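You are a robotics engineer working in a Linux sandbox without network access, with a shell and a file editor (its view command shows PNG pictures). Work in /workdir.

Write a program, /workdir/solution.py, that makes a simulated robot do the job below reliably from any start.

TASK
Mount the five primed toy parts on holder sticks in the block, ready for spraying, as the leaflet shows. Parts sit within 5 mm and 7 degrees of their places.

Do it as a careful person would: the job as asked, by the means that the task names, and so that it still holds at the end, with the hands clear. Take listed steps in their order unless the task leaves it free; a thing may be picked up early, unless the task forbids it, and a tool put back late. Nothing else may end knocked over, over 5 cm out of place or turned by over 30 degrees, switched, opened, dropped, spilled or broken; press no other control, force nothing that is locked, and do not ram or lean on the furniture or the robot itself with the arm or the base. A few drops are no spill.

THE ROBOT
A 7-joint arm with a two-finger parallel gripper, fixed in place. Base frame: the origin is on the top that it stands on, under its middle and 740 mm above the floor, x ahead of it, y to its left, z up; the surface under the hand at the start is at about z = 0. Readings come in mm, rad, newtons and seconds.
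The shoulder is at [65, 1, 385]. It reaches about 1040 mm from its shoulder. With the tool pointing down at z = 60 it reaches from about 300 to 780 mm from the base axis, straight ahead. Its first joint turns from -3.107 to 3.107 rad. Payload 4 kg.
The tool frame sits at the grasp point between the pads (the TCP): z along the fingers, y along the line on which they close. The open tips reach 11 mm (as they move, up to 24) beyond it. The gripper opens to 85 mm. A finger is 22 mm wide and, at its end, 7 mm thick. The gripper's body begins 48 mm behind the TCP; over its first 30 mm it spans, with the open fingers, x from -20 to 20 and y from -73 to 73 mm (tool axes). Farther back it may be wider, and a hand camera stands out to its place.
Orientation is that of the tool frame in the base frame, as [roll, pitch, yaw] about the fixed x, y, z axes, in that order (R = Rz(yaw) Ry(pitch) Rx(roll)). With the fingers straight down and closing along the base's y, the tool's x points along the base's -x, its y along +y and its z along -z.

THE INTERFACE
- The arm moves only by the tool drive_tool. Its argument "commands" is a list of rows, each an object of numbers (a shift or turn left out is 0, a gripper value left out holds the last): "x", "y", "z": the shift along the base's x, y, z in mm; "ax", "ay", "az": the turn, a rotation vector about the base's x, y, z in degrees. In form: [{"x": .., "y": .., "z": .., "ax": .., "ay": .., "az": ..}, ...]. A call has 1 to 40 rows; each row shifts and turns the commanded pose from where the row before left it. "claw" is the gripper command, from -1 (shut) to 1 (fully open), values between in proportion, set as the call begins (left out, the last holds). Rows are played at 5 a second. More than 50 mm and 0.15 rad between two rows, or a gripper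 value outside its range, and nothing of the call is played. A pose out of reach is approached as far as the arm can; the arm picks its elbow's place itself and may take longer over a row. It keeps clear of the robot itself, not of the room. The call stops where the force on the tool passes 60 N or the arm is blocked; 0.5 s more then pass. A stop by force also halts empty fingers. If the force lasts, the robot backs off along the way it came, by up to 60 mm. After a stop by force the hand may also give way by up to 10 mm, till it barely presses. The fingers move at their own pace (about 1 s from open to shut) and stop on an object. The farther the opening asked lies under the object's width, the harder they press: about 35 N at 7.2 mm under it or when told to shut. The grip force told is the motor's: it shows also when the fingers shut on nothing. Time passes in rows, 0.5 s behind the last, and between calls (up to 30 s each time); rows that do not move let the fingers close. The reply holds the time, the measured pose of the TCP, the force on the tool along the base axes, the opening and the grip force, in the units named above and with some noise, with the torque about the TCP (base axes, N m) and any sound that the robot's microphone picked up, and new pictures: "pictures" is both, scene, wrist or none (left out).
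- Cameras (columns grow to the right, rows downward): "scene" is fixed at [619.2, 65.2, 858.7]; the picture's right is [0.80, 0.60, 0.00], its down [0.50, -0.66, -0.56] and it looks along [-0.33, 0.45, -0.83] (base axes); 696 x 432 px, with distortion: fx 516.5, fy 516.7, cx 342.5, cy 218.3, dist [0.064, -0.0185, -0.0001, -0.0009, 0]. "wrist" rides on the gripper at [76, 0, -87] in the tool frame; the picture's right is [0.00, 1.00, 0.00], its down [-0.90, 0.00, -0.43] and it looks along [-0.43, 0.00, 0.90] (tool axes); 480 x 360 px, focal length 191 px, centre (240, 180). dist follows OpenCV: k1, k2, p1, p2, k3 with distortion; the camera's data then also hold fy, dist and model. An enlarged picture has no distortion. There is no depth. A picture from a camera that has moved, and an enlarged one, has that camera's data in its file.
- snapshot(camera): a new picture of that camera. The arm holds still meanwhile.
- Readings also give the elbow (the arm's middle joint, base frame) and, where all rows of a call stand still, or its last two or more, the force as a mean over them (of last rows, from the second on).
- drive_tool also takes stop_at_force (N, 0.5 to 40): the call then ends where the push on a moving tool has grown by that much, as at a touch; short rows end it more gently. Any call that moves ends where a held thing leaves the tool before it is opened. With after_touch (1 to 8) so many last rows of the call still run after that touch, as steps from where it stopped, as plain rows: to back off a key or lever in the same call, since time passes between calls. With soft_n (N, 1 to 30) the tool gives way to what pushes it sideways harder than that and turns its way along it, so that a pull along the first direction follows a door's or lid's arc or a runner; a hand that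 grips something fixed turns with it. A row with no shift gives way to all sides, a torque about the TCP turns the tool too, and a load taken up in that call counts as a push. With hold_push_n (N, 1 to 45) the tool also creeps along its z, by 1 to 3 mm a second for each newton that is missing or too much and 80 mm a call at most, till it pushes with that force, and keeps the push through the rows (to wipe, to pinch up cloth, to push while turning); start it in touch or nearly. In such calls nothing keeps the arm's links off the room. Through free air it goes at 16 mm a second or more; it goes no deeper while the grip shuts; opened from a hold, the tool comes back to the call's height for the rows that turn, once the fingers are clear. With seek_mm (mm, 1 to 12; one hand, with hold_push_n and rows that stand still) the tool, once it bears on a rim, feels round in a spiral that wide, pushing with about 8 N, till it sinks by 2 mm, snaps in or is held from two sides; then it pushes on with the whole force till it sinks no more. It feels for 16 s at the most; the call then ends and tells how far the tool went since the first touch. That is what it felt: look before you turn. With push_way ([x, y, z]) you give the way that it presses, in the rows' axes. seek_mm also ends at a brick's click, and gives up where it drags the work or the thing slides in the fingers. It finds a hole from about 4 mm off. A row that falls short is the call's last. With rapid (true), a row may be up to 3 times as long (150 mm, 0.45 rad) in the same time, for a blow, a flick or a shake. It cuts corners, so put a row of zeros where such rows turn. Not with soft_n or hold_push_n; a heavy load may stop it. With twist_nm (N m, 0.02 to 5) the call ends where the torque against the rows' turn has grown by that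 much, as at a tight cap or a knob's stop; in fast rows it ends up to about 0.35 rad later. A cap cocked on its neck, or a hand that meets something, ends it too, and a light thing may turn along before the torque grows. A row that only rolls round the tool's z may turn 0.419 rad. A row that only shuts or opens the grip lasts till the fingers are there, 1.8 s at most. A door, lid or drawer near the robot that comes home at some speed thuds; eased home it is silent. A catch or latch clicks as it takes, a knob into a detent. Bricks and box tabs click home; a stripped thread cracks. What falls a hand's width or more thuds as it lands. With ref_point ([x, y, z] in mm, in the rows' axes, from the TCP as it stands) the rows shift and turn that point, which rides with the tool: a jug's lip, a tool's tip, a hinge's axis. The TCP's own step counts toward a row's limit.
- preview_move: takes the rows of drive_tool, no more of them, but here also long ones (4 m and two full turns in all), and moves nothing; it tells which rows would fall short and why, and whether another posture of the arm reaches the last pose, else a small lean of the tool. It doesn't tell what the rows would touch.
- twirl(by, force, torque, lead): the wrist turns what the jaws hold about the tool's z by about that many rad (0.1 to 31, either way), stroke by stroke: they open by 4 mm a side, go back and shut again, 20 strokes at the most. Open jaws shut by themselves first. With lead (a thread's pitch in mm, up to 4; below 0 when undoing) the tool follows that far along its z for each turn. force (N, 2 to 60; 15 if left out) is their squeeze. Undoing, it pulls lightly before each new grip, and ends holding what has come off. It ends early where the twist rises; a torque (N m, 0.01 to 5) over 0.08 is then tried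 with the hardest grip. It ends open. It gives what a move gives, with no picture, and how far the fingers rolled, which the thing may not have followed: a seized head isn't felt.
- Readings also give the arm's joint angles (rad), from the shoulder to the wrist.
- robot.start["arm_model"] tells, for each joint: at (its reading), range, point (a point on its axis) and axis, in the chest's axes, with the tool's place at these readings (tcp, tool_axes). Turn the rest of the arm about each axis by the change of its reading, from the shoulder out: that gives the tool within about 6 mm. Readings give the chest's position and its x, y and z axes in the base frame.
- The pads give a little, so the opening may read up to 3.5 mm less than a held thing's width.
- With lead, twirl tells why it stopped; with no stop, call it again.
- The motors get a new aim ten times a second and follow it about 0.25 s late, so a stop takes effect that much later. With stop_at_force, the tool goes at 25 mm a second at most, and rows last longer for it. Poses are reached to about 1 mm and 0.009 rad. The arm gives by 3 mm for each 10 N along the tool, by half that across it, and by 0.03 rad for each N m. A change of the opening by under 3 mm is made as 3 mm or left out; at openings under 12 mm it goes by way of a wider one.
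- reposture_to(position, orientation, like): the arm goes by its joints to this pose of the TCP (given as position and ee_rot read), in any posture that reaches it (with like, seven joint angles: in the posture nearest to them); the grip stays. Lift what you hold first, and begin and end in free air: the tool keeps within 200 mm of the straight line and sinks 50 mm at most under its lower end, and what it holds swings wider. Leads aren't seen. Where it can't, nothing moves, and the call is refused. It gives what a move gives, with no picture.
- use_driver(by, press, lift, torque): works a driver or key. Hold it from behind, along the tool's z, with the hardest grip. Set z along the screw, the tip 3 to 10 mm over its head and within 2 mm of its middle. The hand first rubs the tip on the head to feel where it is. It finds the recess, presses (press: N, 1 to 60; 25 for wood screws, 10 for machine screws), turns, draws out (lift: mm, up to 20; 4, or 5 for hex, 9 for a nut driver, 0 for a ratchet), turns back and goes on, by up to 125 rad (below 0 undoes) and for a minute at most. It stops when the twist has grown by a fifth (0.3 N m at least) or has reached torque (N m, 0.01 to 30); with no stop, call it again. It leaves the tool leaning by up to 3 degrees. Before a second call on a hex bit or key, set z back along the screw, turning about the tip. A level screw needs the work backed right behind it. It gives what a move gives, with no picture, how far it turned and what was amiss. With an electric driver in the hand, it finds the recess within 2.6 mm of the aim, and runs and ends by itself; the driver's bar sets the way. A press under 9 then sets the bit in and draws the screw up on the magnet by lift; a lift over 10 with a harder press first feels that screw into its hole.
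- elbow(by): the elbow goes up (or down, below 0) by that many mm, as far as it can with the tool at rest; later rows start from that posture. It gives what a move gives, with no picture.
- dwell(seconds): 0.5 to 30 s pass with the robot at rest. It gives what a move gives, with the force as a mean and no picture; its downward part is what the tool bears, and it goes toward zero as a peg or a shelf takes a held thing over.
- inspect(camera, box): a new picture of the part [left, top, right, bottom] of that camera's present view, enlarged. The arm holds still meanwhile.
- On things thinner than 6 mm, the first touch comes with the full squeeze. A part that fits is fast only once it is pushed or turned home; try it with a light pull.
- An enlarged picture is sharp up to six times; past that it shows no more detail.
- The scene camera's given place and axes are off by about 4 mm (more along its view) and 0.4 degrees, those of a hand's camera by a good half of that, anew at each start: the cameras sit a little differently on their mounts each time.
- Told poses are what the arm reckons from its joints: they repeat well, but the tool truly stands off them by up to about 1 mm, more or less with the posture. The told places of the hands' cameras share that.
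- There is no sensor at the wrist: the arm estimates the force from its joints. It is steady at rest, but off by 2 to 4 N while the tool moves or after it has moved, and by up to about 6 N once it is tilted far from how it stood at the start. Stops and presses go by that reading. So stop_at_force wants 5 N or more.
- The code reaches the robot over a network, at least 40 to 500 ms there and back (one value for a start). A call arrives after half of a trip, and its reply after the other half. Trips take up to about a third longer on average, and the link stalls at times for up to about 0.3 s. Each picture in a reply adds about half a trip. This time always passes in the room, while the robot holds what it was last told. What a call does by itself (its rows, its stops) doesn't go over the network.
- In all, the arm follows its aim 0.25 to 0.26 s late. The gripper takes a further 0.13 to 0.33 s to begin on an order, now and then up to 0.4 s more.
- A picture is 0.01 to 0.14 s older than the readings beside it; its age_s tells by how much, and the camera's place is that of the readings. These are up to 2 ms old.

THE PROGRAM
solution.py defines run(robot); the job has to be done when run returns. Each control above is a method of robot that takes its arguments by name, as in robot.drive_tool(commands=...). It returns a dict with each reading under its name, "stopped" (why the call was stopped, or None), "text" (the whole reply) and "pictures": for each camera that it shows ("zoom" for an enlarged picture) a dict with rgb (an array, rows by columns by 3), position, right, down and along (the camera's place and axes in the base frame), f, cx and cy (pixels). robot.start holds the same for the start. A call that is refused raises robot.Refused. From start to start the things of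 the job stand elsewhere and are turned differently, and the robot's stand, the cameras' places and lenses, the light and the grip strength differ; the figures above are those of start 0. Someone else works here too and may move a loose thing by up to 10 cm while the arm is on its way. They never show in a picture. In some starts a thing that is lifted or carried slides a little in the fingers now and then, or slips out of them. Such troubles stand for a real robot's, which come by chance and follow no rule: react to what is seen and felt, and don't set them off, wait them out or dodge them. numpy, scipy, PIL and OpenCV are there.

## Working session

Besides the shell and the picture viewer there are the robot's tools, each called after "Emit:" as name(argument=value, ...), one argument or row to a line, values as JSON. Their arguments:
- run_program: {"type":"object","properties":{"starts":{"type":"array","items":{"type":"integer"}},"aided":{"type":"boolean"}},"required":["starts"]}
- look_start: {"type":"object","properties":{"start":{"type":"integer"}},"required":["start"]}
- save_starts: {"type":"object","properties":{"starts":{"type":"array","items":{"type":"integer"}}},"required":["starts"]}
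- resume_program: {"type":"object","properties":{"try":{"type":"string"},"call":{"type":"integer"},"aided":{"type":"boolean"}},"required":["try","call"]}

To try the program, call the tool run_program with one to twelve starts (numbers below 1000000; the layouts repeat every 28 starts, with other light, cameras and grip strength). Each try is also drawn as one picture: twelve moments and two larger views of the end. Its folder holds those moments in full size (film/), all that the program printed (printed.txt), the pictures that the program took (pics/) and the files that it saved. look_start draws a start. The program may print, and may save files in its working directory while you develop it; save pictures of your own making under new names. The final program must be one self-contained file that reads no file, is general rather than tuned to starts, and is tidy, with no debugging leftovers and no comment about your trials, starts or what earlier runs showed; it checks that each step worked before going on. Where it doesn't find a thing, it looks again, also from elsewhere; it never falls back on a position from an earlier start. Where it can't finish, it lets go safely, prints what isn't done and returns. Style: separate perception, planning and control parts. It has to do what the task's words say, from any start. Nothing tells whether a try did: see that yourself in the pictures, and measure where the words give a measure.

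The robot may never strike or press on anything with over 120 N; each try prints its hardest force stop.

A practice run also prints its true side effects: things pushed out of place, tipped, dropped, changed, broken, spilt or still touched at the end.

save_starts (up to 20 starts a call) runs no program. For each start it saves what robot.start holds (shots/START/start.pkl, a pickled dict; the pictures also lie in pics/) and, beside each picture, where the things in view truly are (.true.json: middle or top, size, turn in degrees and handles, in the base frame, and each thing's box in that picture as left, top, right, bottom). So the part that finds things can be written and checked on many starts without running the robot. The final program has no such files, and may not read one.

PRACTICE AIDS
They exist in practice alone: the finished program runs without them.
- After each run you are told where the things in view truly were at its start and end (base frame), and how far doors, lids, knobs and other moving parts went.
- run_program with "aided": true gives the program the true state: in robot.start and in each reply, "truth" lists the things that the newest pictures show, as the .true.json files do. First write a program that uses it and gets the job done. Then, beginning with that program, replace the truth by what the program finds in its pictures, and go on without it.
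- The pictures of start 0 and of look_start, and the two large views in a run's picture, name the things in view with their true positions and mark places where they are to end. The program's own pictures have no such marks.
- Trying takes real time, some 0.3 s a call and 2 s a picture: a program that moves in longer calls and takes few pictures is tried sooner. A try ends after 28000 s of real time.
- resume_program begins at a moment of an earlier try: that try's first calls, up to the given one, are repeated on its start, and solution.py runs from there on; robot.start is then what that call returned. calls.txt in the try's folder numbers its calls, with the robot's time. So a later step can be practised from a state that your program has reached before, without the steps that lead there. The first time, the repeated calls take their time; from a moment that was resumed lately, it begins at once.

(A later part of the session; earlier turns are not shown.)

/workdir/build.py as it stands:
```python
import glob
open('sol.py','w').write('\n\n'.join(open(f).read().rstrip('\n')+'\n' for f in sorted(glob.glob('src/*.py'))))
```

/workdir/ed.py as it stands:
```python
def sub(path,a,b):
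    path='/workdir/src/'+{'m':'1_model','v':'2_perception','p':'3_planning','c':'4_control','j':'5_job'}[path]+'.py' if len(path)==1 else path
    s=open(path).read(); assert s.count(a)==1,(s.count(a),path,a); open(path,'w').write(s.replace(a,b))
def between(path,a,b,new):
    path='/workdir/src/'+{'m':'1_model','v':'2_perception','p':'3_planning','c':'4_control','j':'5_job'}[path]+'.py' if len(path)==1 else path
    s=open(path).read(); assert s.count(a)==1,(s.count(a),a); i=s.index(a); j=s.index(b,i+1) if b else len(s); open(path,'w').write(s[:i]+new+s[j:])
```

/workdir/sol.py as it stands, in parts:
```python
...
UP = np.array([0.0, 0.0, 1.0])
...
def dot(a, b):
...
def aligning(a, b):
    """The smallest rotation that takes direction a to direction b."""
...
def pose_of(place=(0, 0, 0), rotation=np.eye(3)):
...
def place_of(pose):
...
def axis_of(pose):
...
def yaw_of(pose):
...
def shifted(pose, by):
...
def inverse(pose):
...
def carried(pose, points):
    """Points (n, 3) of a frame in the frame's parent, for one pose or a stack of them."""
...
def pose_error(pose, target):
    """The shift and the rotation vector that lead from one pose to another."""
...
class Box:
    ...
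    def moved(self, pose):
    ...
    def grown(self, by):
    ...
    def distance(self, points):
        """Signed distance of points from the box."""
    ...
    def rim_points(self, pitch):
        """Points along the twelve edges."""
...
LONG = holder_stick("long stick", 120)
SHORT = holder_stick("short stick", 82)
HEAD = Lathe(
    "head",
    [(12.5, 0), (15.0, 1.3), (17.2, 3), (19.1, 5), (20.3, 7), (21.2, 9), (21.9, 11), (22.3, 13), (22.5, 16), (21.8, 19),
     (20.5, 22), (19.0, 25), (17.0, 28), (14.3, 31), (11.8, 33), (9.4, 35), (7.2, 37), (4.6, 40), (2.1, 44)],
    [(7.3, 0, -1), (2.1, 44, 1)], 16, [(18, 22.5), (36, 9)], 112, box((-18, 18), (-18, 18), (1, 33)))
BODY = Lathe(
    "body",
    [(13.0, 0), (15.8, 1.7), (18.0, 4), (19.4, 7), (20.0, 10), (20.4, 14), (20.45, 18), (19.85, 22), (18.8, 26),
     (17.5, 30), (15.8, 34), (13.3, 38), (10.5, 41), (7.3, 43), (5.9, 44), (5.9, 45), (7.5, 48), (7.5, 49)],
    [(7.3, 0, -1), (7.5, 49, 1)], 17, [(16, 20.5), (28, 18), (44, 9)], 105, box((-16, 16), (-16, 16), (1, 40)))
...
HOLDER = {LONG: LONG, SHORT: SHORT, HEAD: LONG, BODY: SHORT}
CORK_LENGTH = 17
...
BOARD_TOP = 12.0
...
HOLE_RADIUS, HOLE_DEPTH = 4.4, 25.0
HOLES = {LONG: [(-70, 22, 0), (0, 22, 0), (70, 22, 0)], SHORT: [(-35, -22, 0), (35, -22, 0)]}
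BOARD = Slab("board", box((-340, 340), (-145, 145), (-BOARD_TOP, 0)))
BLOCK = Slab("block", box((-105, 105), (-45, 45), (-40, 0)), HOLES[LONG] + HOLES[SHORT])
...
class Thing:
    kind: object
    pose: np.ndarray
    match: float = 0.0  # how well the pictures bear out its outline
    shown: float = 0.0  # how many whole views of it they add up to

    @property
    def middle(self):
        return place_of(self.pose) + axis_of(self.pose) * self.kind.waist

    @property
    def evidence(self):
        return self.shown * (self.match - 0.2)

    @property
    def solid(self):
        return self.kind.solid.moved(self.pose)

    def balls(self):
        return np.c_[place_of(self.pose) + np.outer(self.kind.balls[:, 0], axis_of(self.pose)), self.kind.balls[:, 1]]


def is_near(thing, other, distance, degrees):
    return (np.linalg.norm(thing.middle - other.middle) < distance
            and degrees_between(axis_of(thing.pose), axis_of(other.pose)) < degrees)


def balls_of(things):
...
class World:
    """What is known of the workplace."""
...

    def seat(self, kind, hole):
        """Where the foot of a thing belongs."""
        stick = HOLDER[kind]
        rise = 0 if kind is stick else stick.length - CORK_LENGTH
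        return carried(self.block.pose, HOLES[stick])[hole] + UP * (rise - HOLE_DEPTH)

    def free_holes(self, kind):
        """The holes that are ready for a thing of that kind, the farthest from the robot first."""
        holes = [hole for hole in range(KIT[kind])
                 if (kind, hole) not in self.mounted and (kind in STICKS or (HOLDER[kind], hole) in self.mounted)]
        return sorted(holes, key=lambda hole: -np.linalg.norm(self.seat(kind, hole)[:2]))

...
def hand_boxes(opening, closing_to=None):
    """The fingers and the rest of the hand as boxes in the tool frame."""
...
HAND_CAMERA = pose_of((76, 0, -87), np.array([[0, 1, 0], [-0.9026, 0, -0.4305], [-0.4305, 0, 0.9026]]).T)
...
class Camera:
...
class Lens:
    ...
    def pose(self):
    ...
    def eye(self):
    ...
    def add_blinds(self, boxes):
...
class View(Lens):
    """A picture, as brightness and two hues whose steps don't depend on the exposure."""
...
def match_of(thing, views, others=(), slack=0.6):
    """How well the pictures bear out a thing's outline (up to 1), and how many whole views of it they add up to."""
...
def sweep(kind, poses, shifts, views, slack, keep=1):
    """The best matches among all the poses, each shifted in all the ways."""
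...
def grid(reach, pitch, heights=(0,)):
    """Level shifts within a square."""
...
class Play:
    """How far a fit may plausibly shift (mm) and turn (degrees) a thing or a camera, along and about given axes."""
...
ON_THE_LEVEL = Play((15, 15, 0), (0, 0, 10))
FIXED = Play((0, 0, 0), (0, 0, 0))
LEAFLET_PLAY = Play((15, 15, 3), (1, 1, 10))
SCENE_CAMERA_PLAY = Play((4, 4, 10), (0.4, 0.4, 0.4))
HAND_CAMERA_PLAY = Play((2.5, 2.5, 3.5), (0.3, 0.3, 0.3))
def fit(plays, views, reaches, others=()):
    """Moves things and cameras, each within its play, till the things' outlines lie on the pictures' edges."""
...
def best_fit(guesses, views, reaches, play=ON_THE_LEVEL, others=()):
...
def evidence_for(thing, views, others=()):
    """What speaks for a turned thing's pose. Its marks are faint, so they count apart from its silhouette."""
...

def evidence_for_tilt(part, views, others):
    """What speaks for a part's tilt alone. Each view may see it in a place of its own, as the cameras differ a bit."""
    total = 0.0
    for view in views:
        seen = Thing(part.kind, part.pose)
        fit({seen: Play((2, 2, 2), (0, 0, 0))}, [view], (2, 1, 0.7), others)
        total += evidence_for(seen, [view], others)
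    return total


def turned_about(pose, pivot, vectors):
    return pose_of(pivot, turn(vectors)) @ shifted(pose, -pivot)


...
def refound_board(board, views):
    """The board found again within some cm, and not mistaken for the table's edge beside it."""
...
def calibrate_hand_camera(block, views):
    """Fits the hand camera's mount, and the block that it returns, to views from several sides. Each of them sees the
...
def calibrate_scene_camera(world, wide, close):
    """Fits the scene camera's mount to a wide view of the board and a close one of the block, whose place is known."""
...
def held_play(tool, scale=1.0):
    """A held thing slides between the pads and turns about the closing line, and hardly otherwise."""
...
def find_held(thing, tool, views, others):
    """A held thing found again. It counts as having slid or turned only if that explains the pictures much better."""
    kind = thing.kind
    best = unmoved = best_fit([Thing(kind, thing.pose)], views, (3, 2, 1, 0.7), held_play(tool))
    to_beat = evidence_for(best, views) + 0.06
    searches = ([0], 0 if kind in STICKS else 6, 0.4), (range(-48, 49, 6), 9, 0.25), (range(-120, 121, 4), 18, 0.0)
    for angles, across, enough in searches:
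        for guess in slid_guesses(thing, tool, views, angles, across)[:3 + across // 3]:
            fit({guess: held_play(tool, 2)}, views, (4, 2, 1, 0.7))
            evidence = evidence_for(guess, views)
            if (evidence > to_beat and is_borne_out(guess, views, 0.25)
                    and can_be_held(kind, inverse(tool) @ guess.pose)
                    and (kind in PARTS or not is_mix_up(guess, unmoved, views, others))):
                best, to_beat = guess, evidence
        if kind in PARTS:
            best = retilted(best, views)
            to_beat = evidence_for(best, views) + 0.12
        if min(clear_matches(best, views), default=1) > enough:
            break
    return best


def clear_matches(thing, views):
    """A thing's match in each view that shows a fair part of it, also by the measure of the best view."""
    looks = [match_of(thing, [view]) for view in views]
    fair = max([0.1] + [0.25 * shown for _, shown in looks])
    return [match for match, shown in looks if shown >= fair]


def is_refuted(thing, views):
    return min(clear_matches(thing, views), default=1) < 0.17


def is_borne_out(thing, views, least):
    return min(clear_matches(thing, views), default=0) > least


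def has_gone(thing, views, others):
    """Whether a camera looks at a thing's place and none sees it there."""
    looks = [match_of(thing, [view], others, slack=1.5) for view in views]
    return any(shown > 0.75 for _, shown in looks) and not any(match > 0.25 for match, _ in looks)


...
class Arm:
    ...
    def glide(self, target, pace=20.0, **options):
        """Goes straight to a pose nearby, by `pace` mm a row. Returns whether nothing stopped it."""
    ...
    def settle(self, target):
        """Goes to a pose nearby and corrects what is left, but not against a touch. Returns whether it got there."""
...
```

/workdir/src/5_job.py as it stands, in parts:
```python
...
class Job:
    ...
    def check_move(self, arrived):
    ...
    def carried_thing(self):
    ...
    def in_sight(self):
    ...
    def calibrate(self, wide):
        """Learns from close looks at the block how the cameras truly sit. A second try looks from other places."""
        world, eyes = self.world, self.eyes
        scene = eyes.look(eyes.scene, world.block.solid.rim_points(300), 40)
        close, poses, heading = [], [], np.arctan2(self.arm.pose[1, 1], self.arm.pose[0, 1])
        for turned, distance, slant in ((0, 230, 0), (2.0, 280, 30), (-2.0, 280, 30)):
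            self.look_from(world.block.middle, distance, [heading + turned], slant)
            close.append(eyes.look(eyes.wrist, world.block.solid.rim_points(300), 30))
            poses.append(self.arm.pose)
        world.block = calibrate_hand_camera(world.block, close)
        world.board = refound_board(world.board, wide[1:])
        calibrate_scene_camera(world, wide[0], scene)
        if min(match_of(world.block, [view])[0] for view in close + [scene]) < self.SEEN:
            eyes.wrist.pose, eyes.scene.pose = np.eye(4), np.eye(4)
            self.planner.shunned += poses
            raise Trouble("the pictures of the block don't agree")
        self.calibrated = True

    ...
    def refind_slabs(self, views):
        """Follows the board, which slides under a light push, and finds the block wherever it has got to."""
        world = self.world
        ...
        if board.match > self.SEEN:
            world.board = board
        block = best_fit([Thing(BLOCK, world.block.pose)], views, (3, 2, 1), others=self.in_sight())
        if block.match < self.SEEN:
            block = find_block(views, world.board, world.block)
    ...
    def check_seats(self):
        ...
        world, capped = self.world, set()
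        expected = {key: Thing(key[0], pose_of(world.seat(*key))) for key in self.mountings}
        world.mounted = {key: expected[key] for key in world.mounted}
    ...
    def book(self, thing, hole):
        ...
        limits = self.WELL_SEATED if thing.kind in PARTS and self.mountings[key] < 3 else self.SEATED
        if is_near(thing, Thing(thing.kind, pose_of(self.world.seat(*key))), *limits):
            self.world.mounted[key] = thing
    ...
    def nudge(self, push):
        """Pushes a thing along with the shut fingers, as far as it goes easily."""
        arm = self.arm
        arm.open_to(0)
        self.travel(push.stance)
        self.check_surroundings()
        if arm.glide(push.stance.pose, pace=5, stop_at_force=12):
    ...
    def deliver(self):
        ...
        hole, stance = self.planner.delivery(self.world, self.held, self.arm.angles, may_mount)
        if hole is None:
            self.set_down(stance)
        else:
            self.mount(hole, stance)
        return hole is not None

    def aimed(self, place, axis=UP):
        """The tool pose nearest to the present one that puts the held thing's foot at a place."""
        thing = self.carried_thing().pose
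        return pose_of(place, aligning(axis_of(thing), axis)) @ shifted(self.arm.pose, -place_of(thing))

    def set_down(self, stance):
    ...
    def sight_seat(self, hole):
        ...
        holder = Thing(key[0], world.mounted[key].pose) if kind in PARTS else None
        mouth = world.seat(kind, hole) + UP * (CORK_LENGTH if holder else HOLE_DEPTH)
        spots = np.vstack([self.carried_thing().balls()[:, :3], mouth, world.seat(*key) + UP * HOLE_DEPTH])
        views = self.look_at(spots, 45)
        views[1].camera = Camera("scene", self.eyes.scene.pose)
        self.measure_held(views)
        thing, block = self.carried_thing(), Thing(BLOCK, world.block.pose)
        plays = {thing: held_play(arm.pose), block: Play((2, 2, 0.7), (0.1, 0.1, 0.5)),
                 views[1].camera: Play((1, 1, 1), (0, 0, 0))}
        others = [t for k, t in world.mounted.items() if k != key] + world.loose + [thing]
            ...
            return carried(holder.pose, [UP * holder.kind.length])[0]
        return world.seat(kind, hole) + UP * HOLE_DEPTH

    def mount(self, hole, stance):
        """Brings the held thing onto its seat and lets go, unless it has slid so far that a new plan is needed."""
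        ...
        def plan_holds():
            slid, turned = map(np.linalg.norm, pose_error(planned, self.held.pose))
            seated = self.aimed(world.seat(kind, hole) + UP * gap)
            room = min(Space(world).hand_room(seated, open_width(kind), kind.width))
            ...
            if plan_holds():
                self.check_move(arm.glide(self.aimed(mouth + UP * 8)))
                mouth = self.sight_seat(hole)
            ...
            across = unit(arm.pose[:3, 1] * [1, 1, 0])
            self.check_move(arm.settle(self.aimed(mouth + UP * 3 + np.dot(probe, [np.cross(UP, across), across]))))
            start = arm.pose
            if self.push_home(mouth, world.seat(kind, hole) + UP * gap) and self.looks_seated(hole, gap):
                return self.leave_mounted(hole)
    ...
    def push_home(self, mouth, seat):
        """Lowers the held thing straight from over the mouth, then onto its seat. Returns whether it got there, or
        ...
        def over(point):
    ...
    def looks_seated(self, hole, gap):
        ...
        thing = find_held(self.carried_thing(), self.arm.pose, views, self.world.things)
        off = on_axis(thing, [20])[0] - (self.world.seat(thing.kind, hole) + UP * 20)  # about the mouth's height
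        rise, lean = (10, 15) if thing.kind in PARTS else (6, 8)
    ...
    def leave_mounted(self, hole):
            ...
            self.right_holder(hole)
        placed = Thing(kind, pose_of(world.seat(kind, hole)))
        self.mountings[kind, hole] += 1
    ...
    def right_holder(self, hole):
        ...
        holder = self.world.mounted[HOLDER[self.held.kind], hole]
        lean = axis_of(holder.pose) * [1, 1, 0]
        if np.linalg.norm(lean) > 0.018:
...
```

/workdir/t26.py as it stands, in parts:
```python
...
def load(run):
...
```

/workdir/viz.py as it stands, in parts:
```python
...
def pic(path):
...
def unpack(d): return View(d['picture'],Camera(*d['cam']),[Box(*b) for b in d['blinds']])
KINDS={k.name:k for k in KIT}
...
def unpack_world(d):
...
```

View /workdir/my/a139.png

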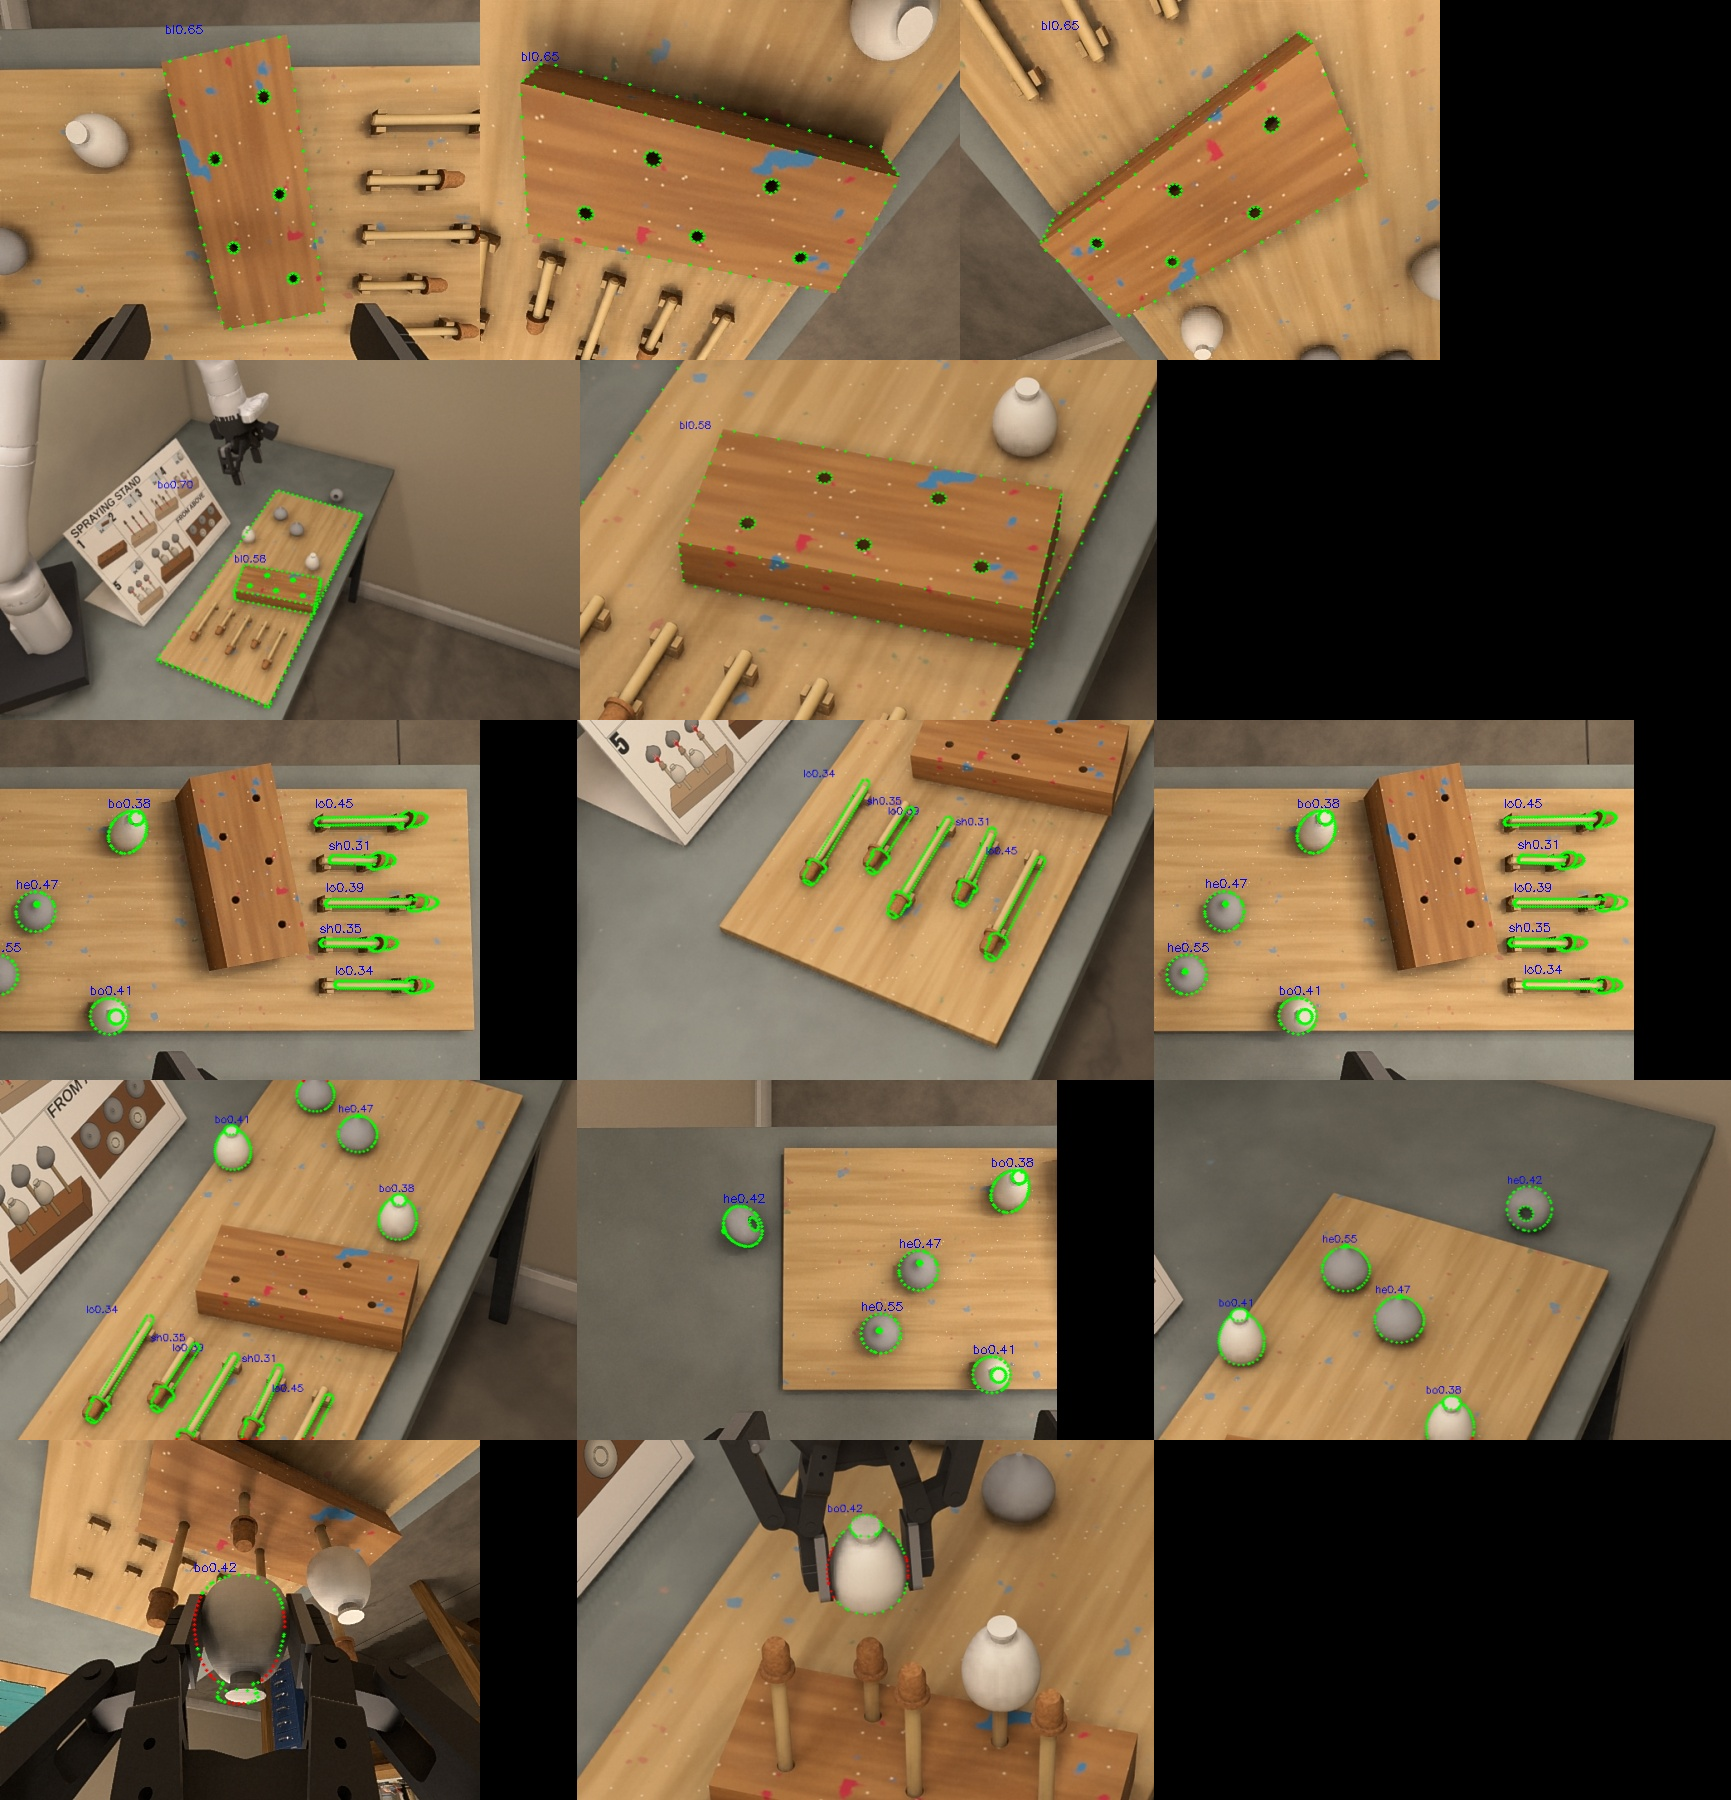

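```bash
cd /workdir; cat > t33.py <<'EOF'
import glob,pickle,sys
from viz import *
d=pickle.load(open('runs/037_start139/o008_stock.pkl','rb')); w=unpack_world(d['world']); vs=[unpack(v) for v in d['views']]
for v in vs[:2]: print(v.camera.name,place_of(v.camera.pose),np.degrees(Rotation.from_matrix(v.camera.pose[:3,:3]).as_rotvec()))
print('board',w.board.middle,np.degrees(yaw_of(w.board.pose)),'block',w.block.middle,np.degrees(yaw_of(w.block.pose)))
def stick(kind,x,y):
    ax=np.array([-np.cos(np.pi/4),-np.sin(np.pi/4),0]); return Thing(kind,pose_of(np.array([x,y,25])-ax*kind.length/2,aligning(UP,ax)))
T=[stick(LONG,524,-168),stick(LONG,457,-99),stick(LONG,389,-31),stick(SHORT,504,-120),stick(SHORT,437,-52)]
T+=[Thing(k,pose_of((x,y,12))) for k,x,y in((HEAD,707,264),(HEAD,727,183),(BODY,717,43),(BODY,585,209))]
T+=[Thing(BLOCK,pose_of((594,-10,52),w.block.pose[:3,:3])),Thing(BOARD,pose_of((603,51,12),w.board.pose[:3,:3]))]
for t in T:
    row=[]
    for cam in (0,1):
        s=sweep(t.kind,[t.pose],grid(8,1),vs[cam::2],1.2)[0]
        fit({s:Play((4,4,0),(0,0,2))},vs[cam::2],(3,2,1)); row.append(f'{(s.middle-t.middle)[:2]} {np.degrees(pose_error(t.pose,s.pose)[1][2]):5.2f} m{s.match:.2f}')
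    print(t.kind.name.ljust(12),t.middle.round(0),' | '.join(row))
EOF
OMP_NUM_THREADS=1 python3 t33.py; ls runs/037_start139/pics | head -24; cat runs/037_start139/pics/001*.json | head -40
```

```text
wrist [2.24 2.87 4.4 ] [-0.03 -0.22 -0.08]
scene [-0.16 -3.87 -1.86] [ 0.06 -0.07 -0.11]
board [603.17  48.22  12.  ] 44.75145474423446 block [593.14 -11.61  52.  ] 145.09106539148584
long stick   [ 513. -179.   25.] [ 0.2  -2.62] -0.44 m0.39 | [-1.66 -1.16] -0.16 m0.52
long stick   [ 446. -110.   25.] [ 1.08 -2.2 ] -0.66 m0.45 | [-2.24 -1.52]  0.03 m0.51
long stick   [378. -42.  25.] [ 1.98 -1.26]  0.17 m0.36 | [-1.73 -1.  ] -0.01 m0.52
short stick  [ 507. -117.   25.] [ 1.1  -2.06] -0.55 m0.41 | [-1.84 -1.4 ] -0.01 m0.51
short stick  [440. -49.  25.] [ 1.12 -1.5 ] -0.73 m0.41 | [-2.34 -1.  ]  0.11 m0.54
head         [707. 264.  28.] [-0.16 -1.15] -0.00 m0.67 | [-0.86 -0.93] -0.00 m0.65
head         [727. 183.  28.] [ 0.19 -1.76] -0.00 m0.69 | [-1.09 -1.64] -0.00 m0.69
body         [717.  43.  29.] [ 0.81 -1.39]  0.00 m0.63 | [-1.28 -0.88] -0.00 m0.73
body         [585. 209.  29.] [ 0.15 -0.95] -0.00 m0.56 | [-0.64 -1.22] -0.00 m0.69
block        [594. -10.  52.] [ 0.76 -2.37]  0.04 m0.54 | [-1.24 -1.77] -0.05 m0.63
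board        [603.  51.  12.] [ 2.37 -0.84] -0.04 m0.77 | [-0.93 -1.9 ] -0.25 m0.75
000_scene.json
000_scene.png
000_wrist.json
000_wrist.png
002_scene.json
002_scene.png
008_scene.json
008_scene.png
009_wrist.json
009_wrist.png
011_wrist.json
011_wrist.png
014_wrist.json
014_wrist.png
015_zoom.json
015_zoom.png
018_zoom.json
018_zoom.png
022_zoom.json
022_zoom.png
028_zoom.json
028_zoom.png
032_zoom.json
032_zoom.pngcat: 'runs/037_start139/pics/001*.json': No such file or directory
```

```bash
cd /workdir; cat > t34.py <<'EOF'
import sys,glob,os,re,copy
from viz import *
def load(run):
    d=f'/workdir/runs/{run}'; z=sorted(glob.glob(d+'/pics/*.png'))[2:11]
    fl=sorted(glob.glob(d+'/o*_find_leaflet.pkl')); st=sorted(glob.glob(d+'/o*_stock.pkl'))
    if not fl or not st or [p.split('_')[-1][:-4] for p in z]!='scene scene wrist wrist wrist zoom zoom zoom zoom'.split(): return
    s=pickle.load(open(st[0],'rb')); w=unpack_world(s['world']); f=pickle.load(open(fl[0],'rb'))
    cams={'scene':Camera('scene'),'wrist':Camera('wrist')}
    wide=[View(v['picture'],cams[v['cam'][0]],[Box(*b) for b in v['blinds']]) for v in f['views']]
    scene=View(pic(z[5]),cams['scene'],wide[0].blinds[-1:]); close=[View(pic(p),cams['wrist']) for p in z[6:]]
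    for v in close:
        fi,re_=hand_boxes(85); v.add_blinds([b.grown(1.5).moved(v.told@inverse(HAND_CAMERA)) for b in fi+re_])
    mk=lambda ds:[View(v['picture'],cams[v['cam'][0]],[Box(*b) for b in v['blinds']]) for v in ds]
    stock=mk(s['views']); held=[]
    fs=sorted(glob.glob(d+'/o*_find_held.pkl'))
    for p in fs[::max(1,len(fs)//10)]:
        h=pickle.load(open(p,'rb')); held.append((Thing(KINDS[h['kind']],h['pose']),h['tool'],mk(h['views'])))
    return cams,w,wide,scene,close,stock,held
def evaluate(cams,w,stock,held):
    gaps=[]
    for t,play in((w.block,Play((4,4,0),(0,0,1))),(w.board,Play((4,4,0),(0,0,1)))):
        a,b=Thing(t.kind,t.pose),Thing(t.kind,t.pose)
        fit({a:play},stock[0::2],(4,3,2,1)); fit({b:play},stock[1::2],(4,3,2,1)); gaps.append(np.linalg.norm(a.middle-b.middle))
    hs=[];ms=[]
    for t,tool,vs in held:
        t0=Thing(t.kind,t.pose); keep=vs[1].camera; vs[1].camera=Camera('scene',keep.pose)
        fit({t0:held_play(tool,2),vs[1].camera:Play((4,4,0),(0,0,0))},vs,(3,2,1,.7))
        if min(match_of(t0,[v])[0] for v in vs)>.4 and match_of(t0,vs[1:])[1]>.3: hs.append(np.linalg.norm(place_of(vs[1].camera.pose)-place_of(keep.pose)))
        vs[1].camera=keep
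    return gaps+[np.mean(hs),np.max(hs)]
def v0(cams,w,wide,scene,close):
    w.block=calibrate_hand_camera(w.block,close); w.board=refound_board(w.board,wide[1:]); calibrate_scene_camera(w,wide[0],scene)
def v1(cams,w,wide,scene,close):
    w.block=calibrate_hand_camera(w.block,close); w.board=refound_board(w.board,wide[1:])
    fit({w.block:ON_THE_LEVEL,w.board:ON_THE_LEVEL,cams['wrist']:HAND_CAMERA_PLAY},close+wide[1:],(3,2,1,1))
    calibrate_scene_camera(w,wide[0],scene)
def v2(cams,w,wide,scene,close):
    v0(cams,w,wide,scene,close)
    fit({w.block:ON_THE_LEVEL,w.board:ON_THE_LEVEL,cams['wrist']:HAND_CAMERA_PLAY,cams['scene']:SCENE_CAMERA_PLAY},close+wide+[scene],(3,2,1,1))
if __name__=='__main__':
  VS=[v0,v1,v2]; allr=[]
  for run in [r for r in sorted(os.listdir('/workdir/runs')) if r[:3]>='032'][int(sys.argv[1])::2]:
    L=load(run)
    if not L: continue
    cams,w0,wide,scene,close,stock,held=L; row=[]; txt=''
    for v in VS:
        for c in cams.values(): c.pose=np.eye(4)
        w=World(Thing(BOARD,w0.board.pose),None,Thing(BLOCK,w0.block.pose)); v(cams,w,wide,scene,close)
        row.append(evaluate(cams,w,stock,held)); txt+=f' {np.array(row[-1]).round(1)} {w.block.middle[:2].round(1)} |'
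    print(run.ljust(13),txt,flush=True); allr.append(row)
  print(np.nanmean(allr,0),np.nanmax(allr,0))
EOF
(OMP_NUM_THREADS=1 timeout 570 python3 t34.py 0 > my/t34_0.txt 2>&1 &); OMP_NUM_THREADS=1 timeout 570 python3 t34.py 1 > my/t34_1.txt 2>&1; sleep 20; cat my/t34_0.txt my/t34_1.txt
```

```text
032_start19    [0.4 0.2 1.  1.8] [558.5 140.3] | [0.6 0.7 1.1 2.5] [558.5 140.3] | [0.5 0.5 0.7 2. ] [558.4 140.3] |
032_start22    [0.9 1.5 0.8 2.2] [383.2 328.5] | [0.4 0.2 1.1 3.1] [383.2 328.5] | [0.3 0.1 1.2 3.1] [383.1 328.6] |
033_start24    [0.2 0.2 1.  2.4] [304.7 493.2] | [0.1 0.4 0.9 2.3] [304.7 493.2] | [0.3 0.2 0.8 2.1] [304.6 493.2] |
033_start56    [0.8 1.2 1.6 3.4] [275.3 505. ] | [0.4 0.8 1.5 3.5] [275.3 504.9] | [0.7 1.  1.4 3.4] [275.3 505. ] |
034_start31    [1.2 2.8 0.7 1. ] [504.8 -42.8] | [0.7 1.  0.9 2.6] [504.6 -42.7] | [0.5 0.5 0.9 2.7] [504.6 -42.8] |
034_start54    [1.1 1.4 0.6 0.9] [310.6 289.3] | [0.7 0.8 0.6 0.9] [310.6 289.4] | [0.5 0.6 0.6 0.9] [310.7 289.4] |
035_start101   [0.7 1.  0.6 1.2] [364.6 405.1] | [0.7 1.4 0.5 1.1] [364.4 405.1] | [0.4 1.  0.5 1. ] [364.4 405.2] |
035_start103   [0.3 0.2 0.9 1.6] [558.6 139.3] | [0.1 0.1 1.  1.8] [558.7 139.3] | [0.3 0.3 1.2 2.1] [558.7 139.4] |
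036_start106   [1.1 0.5 0.7 1.5] [383.  327.4] | [1.  0.3 0.6 1.4] [383.1 327.4] | [1.3 0.1 0.5 1.4] [383.  327.4] |
036_start111   [0.9 1.7 0.9 1.6] [593.4 -10.2] | [0.3 0.8 0.8 1.3] [593.5 -10.2] | [0.6 0.1 0.6 1. ] [593.4 -10.1] |
036_start120   [0.3 0.6 1.8 2.4] [567.3  49.4] | [0.2 1.1 0.9 1.6] [567.4  49.4] | [0.1 0.7 0.8 2.1] [567.4  49.4] |
037_start118   [0.5 1.4 0.5 0.8] [468.1  31. ] | [0.7 1.7 0.8 4. ] [468.1  31. ] | [0.5 1.4 0.8 4.1] [468.1  31. ] |
037_start139   [2.1 3.4 2.  2.6] [592.6 -11.8] | [0.6 1.6 1.5 2. ] [592.7 -11.7] | [0.6 0.9 1.4 1.9] [592.7 -11.7] |
037_start148   [0.4 0.4 0.9 1.6] [567.9  50. ] | [0.7 0.8 0.6 1. ] [568.  50.] | [0.8 1.1 0.7 1.1] [568.  50.] |
[[0.77 1.18 1.01 1.79]
 [0.5  0.84 0.91 2.08]
 [0.54 0.59 0.87 2.07]] [[2.09 3.43 1.95 3.39]
 [1.01 1.66 1.55 4.05]
 [1.29 1.36 1.43 4.13]]
032_start21    [0.7 3.1 1.3 2.2] [248.5 301.3] | [0.7 2.4 0.8 1.4] [248.5 301.3] | [0.6 2.2 0.8 1.3] [248.5 301.3] |
032_start23    [0.3 1.  1.2 1.7] [589.   76.9] | [0.2 0.8 1.  1.5] [588.9  76.9] | [0.2 0.5 1.  1.4] [588.9  77. ] |
033_start25    [0.6 1.5 0.9 1.7] [296.6 517.3] | [0.4 0.7 0.9 1.7] [296.4 517.3] | [0.2 0.2 0.9 1.6] [296.4 517.3] |
033_start57    [0.5 0.9 1.  1.8] [390.5 410.6] | [0.3 0.8 1.1 4.6] [390.4 410.6] | [0.7 0.5 1.1 4.6] [390.3 410.5] |
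034_start52    [1.2 1.3 1.4 3.4] [303.7 492.9] | [0.4 0.8 1.3 3.4] [303.6 493. ] | [0.5 0.7 1.4 3.5] [303.5 493. ] |
034_start56    [0.8 1.3 1.1 2.9] [275.3 504.9] | [0.5 0.7 1.1 2.4] [275.4 504.9] | [0.8 1.  1.1 2.4] [275.3 504.9] |
035_start102   [0.5 0.3 1.3 2.3] [502.9 368.7] | [0.1 0.4 1.  2. ] [503.  368.8] | [0.1 0.3 1.1 2.1] [503.  368.8] |
035_start104   [0.7 1.7 1.  2.1] [315.9 429.2] | [0.2 1.2 0.8 1.9] [315.9 429.3] | [0.1 0.5 0.8 1.9] [315.8 429.3] |
035_start52    [0.8 1.2 1.1 2.2] [303.6 493. ] | [0.1 0.7 1.3 3.5] [303.5 493.1] | [0.4 0.7 1.3 4. ] [303.4 493.1] |
036_start110   [0.7 2.4 1.  2.3] [310.6 288.3] | [0.5 2.2 1.1 1.8] [310.6 288.3] | [0.5 2.2 1.  1.7] [310.6 288.3] |
036_start118   [0.3 1.3 0.8 2.3] [468.1  30.9] | [0.5 1.5 1.2 4.3] [468.1  31. ] | [0.3 1.3 1.3 4.4] [468.  31.] |
036_start124   [1.2 1.9 0.7 1.6] [394.  -40.2] | [0.6 0.6 0.5 0.9] [394.  -40.2] | [0.7 0.4 0.6 1. ] [393.9 -40.2] |
037_start138   [0.4 0.3 0.5 0.8] [309.6 288.8] | [0.4 1.1 0.6 1. ] [309.6 288.9] | [0.5 1.3 0.6 0.9] [309.6 288.9] |
037_start143   [0.3 1.2 0.9 2.2] [504.3 -43.4] | [0.2 0.2 0.9 2.2] [504.2 -43.4] | [0.2 0.5 0.9 2.3] [504.2 -43.4] |
037_start152   [0.5 0.1 0.8 2. ] [393.6 -40.5] | [0.2 0.9 0.9 2. ] [393.6 -40.4] | [0.3 0.9 0.9 1.9] [393.6 -40.4] |
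[[0.63 1.31 1.01 2.11]
 [0.34 1.   0.97 2.3 ]
 [0.42 0.88 0.98 2.34]] [[1.2  3.1  1.38 3.44]
 [0.71 2.42 1.33 4.55]
 [0.75 2.23 1.36 4.58]]
```

```bash
cd /workdir; cat > e1.py <<'EOF'
from ed import *
# calibration
sub('j','''        calibrate_scene_camera(world, wide[0], scene)
''','''        calibrate_scene_camera(world, wide[0], scene)
        fit({world.block: ON_THE_LEVEL, world.board: ON_THE_LEVEL, eyes.wrist: HAND_CAMERA_PLAY,
             eyes.scene: SCENE_CAMERA_PLAY}, close + wide + [scene], (3, 2, 1, 1))
''')
# tolerant refutation
between('v','def evidence_for_tilt','def turned_about','''def seen_alone(thing, view, others=()):
    """A thing where one view sees it. That may be a place of its own, as the cameras differ a bit."""
    seen = Thing(thing.kind, thing.pose)
    fit({seen: Play((2, 2, 2), (0, 0, 0))}, [view], (2, 1, 0.7), others)
    return seen


def evidence_for_tilt(part, views, others):
    return sum(evidence_for(seen_alone(part, view, others), [view], others) for view in views)


''')
between('v','def clear_matches','def has_gone','''def clear_matches(thing, views):
    """A thing's match in each view that shows a fair part of it, also by the measure of the best view."""
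    looks = {view: match_of(thing, [view]) for view in views}
    fair = max([0.1] + [0.25 * shown for _, shown in looks.values()])
    return {view: match for view, (match, shown) in looks.items() if shown >= fair}


def is_refuted(thing, views):
    """Whether a view has a thing neither in its place nor a trifle aside."""
    return any(match < 0.17 and seen_alone(thing, view).match < 0.45
               for view, match in clear_matches(thing, views).items())


def is_borne_out(thing, views, least):
    return min(clear_matches(thing, views).values(), default=0) > least


''')
sub('v','min(clear_matches(best, views), default=1)','min(clear_matches(best, views).values(), default=1)')
# leaning block
between('m','    def seat(self','    def free_holes','''    @property
    def upright(self):
        """The way that the block's holes point."""
        return axis_of(self.block.pose)

    @property
    def block_may_lean(self):
        """The block stands level, unless it reaches well over the board's edge."""
        corners = self.block.solid.rim_points(300) * [1, 1, 0] + UP * BOARD_TOP / 2
        return self.board.solid.distance(corners).max() > 25

    def seat(self, kind, hole, lift=0.0):
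        """Where the foot of a thing belongs, or the place that much above it."""
        stick = HOLDER[kind]
        rise = 0 if kind is stick else stick.length - CORK_LENGTH
        return carried(self.block.pose, HOLES[stick])[hole] + self.upright * (rise - HOLE_DEPTH + lift)

    def seated(self, kind, hole):
        return Thing(kind, pose_of(self.seat(kind, hole), self.block.pose[:3, :3]))

''')
sub('v','''FIXED = Play(''','''LEANING = Play((15, 15, 1), (2, 2, 10))
FIXED = Play(''')
sub('j','''        block = best_fit([Thing(BLOCK, world.block.pose)], views, (3, 2, 1), others=self.in_sight())
''','''        play = LEANING if world.block_may_lean else ON_THE_LEVEL
        block = best_fit([Thing(BLOCK, world.block.pose)], views, (3, 2, 1), play, self.in_sight())
''')
sub('j','{key: Thing(key[0], pose_of(world.seat(*key))) for key in self.mountings}','{key: world.seated(*key) for key in self.mountings}')
sub('j','is_near(thing, Thing(thing.kind, pose_of(self.world.seat(*key))), *limits)','is_near(thing, self.world.seated(*key), *limits)')
sub('j','''        if hole is None:
            self.set_down(stance)
        else:
            self.mount(hole, stance)
        return hole is not None

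    def aimed(self, place, axis=UP):
        """The tool pose nearest to the present one that puts the held thing's foot at a place."""
''','''        if hole is None:
            self.set_down(stance)
            return False
        key = self.held.kind, hole
        self.mount(hole, stance)
        return bool(self.held) or key in self.world.mounted

    def aimed(self, place, axis):
        """The tool pose nearest to the present one that puts the held thing's foot at a place, and its axis that way."""
''')
sub('j','''        mouth = world.seat(kind, hole) + UP * (CORK_LENGTH if holder else HOLE_DEPTH)
        spots = np.vstack([self.carried_thing().balls()[:, :3], mouth, world.seat(*key) + UP * HOLE_DEPTH])
''','''        mouth = world.seat(kind, hole, CORK_LENGTH if holder else HOLE_DEPTH)
        spots = np.vstack([self.carried_thing().balls()[:, :3], mouth, world.seat(*key, HOLE_DEPTH)])
''')
sub('j','''        thing, block = self.carried_thing(), Thing(BLOCK, world.block.pose)
        plays = {thing: held_play(arm.pose), block: Play((2, 2, 0.7), (0.1, 0.1, 0.5)),
''','''        thing, block, lean = self.carried_thing(), Thing(BLOCK, world.block.pose), 0.7 * world.block_may_lean
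        plays = {thing: held_play(arm.pose), block: Play((2, 2, 0.7), (lean, lean, 0.5)),
''')
sub('j','        return world.seat(kind, hole) + UP * HOLE_DEPTH\n','        return world.seat(kind, hole, HOLE_DEPTH)\n')
sub('j','seated = self.aimed(world.seat(kind, hole) + UP * gap)','seated = self.aimed(world.seat(kind, hole, gap), world.upright)')
sub('j','self.aimed(mouth + UP * 8)','self.aimed(mouth + UP * 8, world.upright)')
sub('j','''            self.check_move(arm.settle(self.aimed(mouth + UP * 3 + np.dot(probe, [np.cross(UP, across), across]))))
''','''            aim = mouth + world.upright * 3 + np.dot(probe, [np.cross(UP, across), across])
            self.check_move(arm.settle(self.aimed(aim, world.upright)))
''')
sub('j','self.push_home(mouth, world.seat(kind, hole) + UP * gap)','self.push_home(mouth, world.seat(kind, hole, gap))')
sub('j','''        arm = self.arm
        if arm.glide(shifted(arm.pose, -UP * (over(mouth) + 8)), pace=2, stop_at_force=16) and over(mouth) < -4.5:
            arm.glide(self.aimed(seat), pace=4, stop_at_force=30)
''','''        arm, up = self.arm, self.world.upright
        if arm.glide(shifted(arm.pose, -up * (over(mouth) + 8)), pace=2, stop_at_force=16) and over(mouth) < -4.5:
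            arm.glide(self.aimed(seat, up), pace=4, stop_at_force=30)
''')
sub('j','(self.world.seat(thing.kind, hole) + UP * 20)','self.world.seat(thing.kind, hole, 20)')
sub('j','placed = Thing(kind, pose_of(world.seat(kind, hole)))','placed = world.seated(kind, hole)')
sub('j','lean = axis_of(holder.pose) * [1, 1, 0]','lean = (axis_of(holder.pose) - self.world.upright) * [1, 1, 0]')
EOF
python3 e1.py; python3 build.py; python3 unused.py; awk 'length>120' src/*.py; grep -n "UP" src/5_job.py; grep -nE "askew|book head|push " runs/037_start152/log.txt | cut -c1-200
```

```text
undefined {'trouble'}
        """The tool pose nearest to the present one that puts the held thing's foot at a place, and its axis that way."""
102:            self.arm.glide(shifted(self.arm.pose, UP * (height - self.arm.pose[2, 3])), pace=40)
165:        level = pose_of(board.middle * [1, 1, 0] + UP * BOARD_TOP, yawed(yaw_of(board.pose)))
367:        self.check_move(arm.glide(shifted(arm.pose, UP * 12), pace=6))
425:        self.check_move(self.arm.glide(shifted(target, UP * 30)))
457:            return carried(holder.pose, [UP * holder.kind.length])[0]
477:                self.check_move(arm.glide(self.aimed(mouth + UP * 8, world.upright)))
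483:            aim = mouth + world.upright * 3 + np.dot(probe, [np.cross(UP, across), across])
512:        return (np.linalg.norm(off[:2]) < 4 and off[2] < gap + rise and degrees_between(axis_of(thing.pose), UP) < lean
48:  338   push True foot-seat [ 0.  -0.   0.4] F [-0.3, 1.7, -3.3]
66:  400   push True foot-seat [ 0.1 -0.3  0.1] F [0.5, 1.8, -0.7]
85:  475   push True foot-seat [-0.2 -0.1 -0.1] F [1.2, 1.1, -3.7]
104:  560   push False foot-seat [-0.  -0.2 20.5] F [-2.5, 0.3, -1.3]
108:  571   push False foot-seat [ 0.5 -0.5 20.7] F [-2.1, 0.7, -1.9]
111:  583   push True foot-seat [-0.6  0.7 -0.9] F [-0.6, 0.7, -0.7]
129:  662   push True foot-seat [ 0.1 -0.1 -0.3] F [-0.1, -0.5, -3.5]
147:  715   push True foot-seat [-0.8  0.2 -0.1] F [-1.2, -0.5, -0.9]
165:  771   push True foot-seat [ 0.3 -0.  -0.2] F [0.4, 1.7, -0.3]
183:  836   push True foot-seat [ 0. -1. -0.] F [-0.2, 0.3, 0.9]
187:  845   book head 0 True [0.6 0.4 0.7] 0.2
201:  890   push True foot-seat [0.  0.2 0. ] F [0.0, 0.0, -0.9]
205:  900 PRINT A head sits askew.
206:  900   book head 1 False [1.8 3.4 0.7] 1.2
219:  946   push True foot-seat [ 0.2  0.6 -0.3] F [1.2, -0.9, 0.7]
223:  958 PRINT A head sits askew.
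224:  958   book head 1 False [-0.3  4.2  0.8] 1.3
237: 1004   push True foot-seat [0.4 0.3 0.6] F [0.8, 0.9, 0.1]
241: 1018   book head 1 True [1.  0.2 0.7] 0.1
262: 1082   book head 0 True [ 0.3 -0.1  0.8] 0.1
264: 1082   book head 1 True [ 0.3 -0.3  1. ] 0.1
283: 1149   push True foot-seat [-0.3 -1.   0.4] F [0.8, 0.7, 0.3]
287: 1165   book head 2 True [1.9 1.6 0.9] 0.7
297: 1173   book head 0 True [ 0.5 -0.1  1.4] 0.2
299: 1173   book head 1 True [ 0.4 -0.2  1.5] 0.1
301: 1173   book head 2 True [1.3 0.9 1.3] 0.7
```

```bash
cd /workdir && awk 'length>120 {print FILENAME": "FNR": "$0}' src/*.py; wc -l src/*.py; cat solution.py
```

```text
src/5_job.py: 413:         """The tool pose nearest to the present one that puts the held thing's foot at a place, and its axis that way."""
   362 src/1_model.py
   731 src/2_perception.py
   526 src/3_planning.py
    92 src/4_control.py
   543 src/5_job.py
  2254 total
import sys; sys.path.insert(0,'/workdir')
import dev
from dev import run
dev.TROUBLES=12
```

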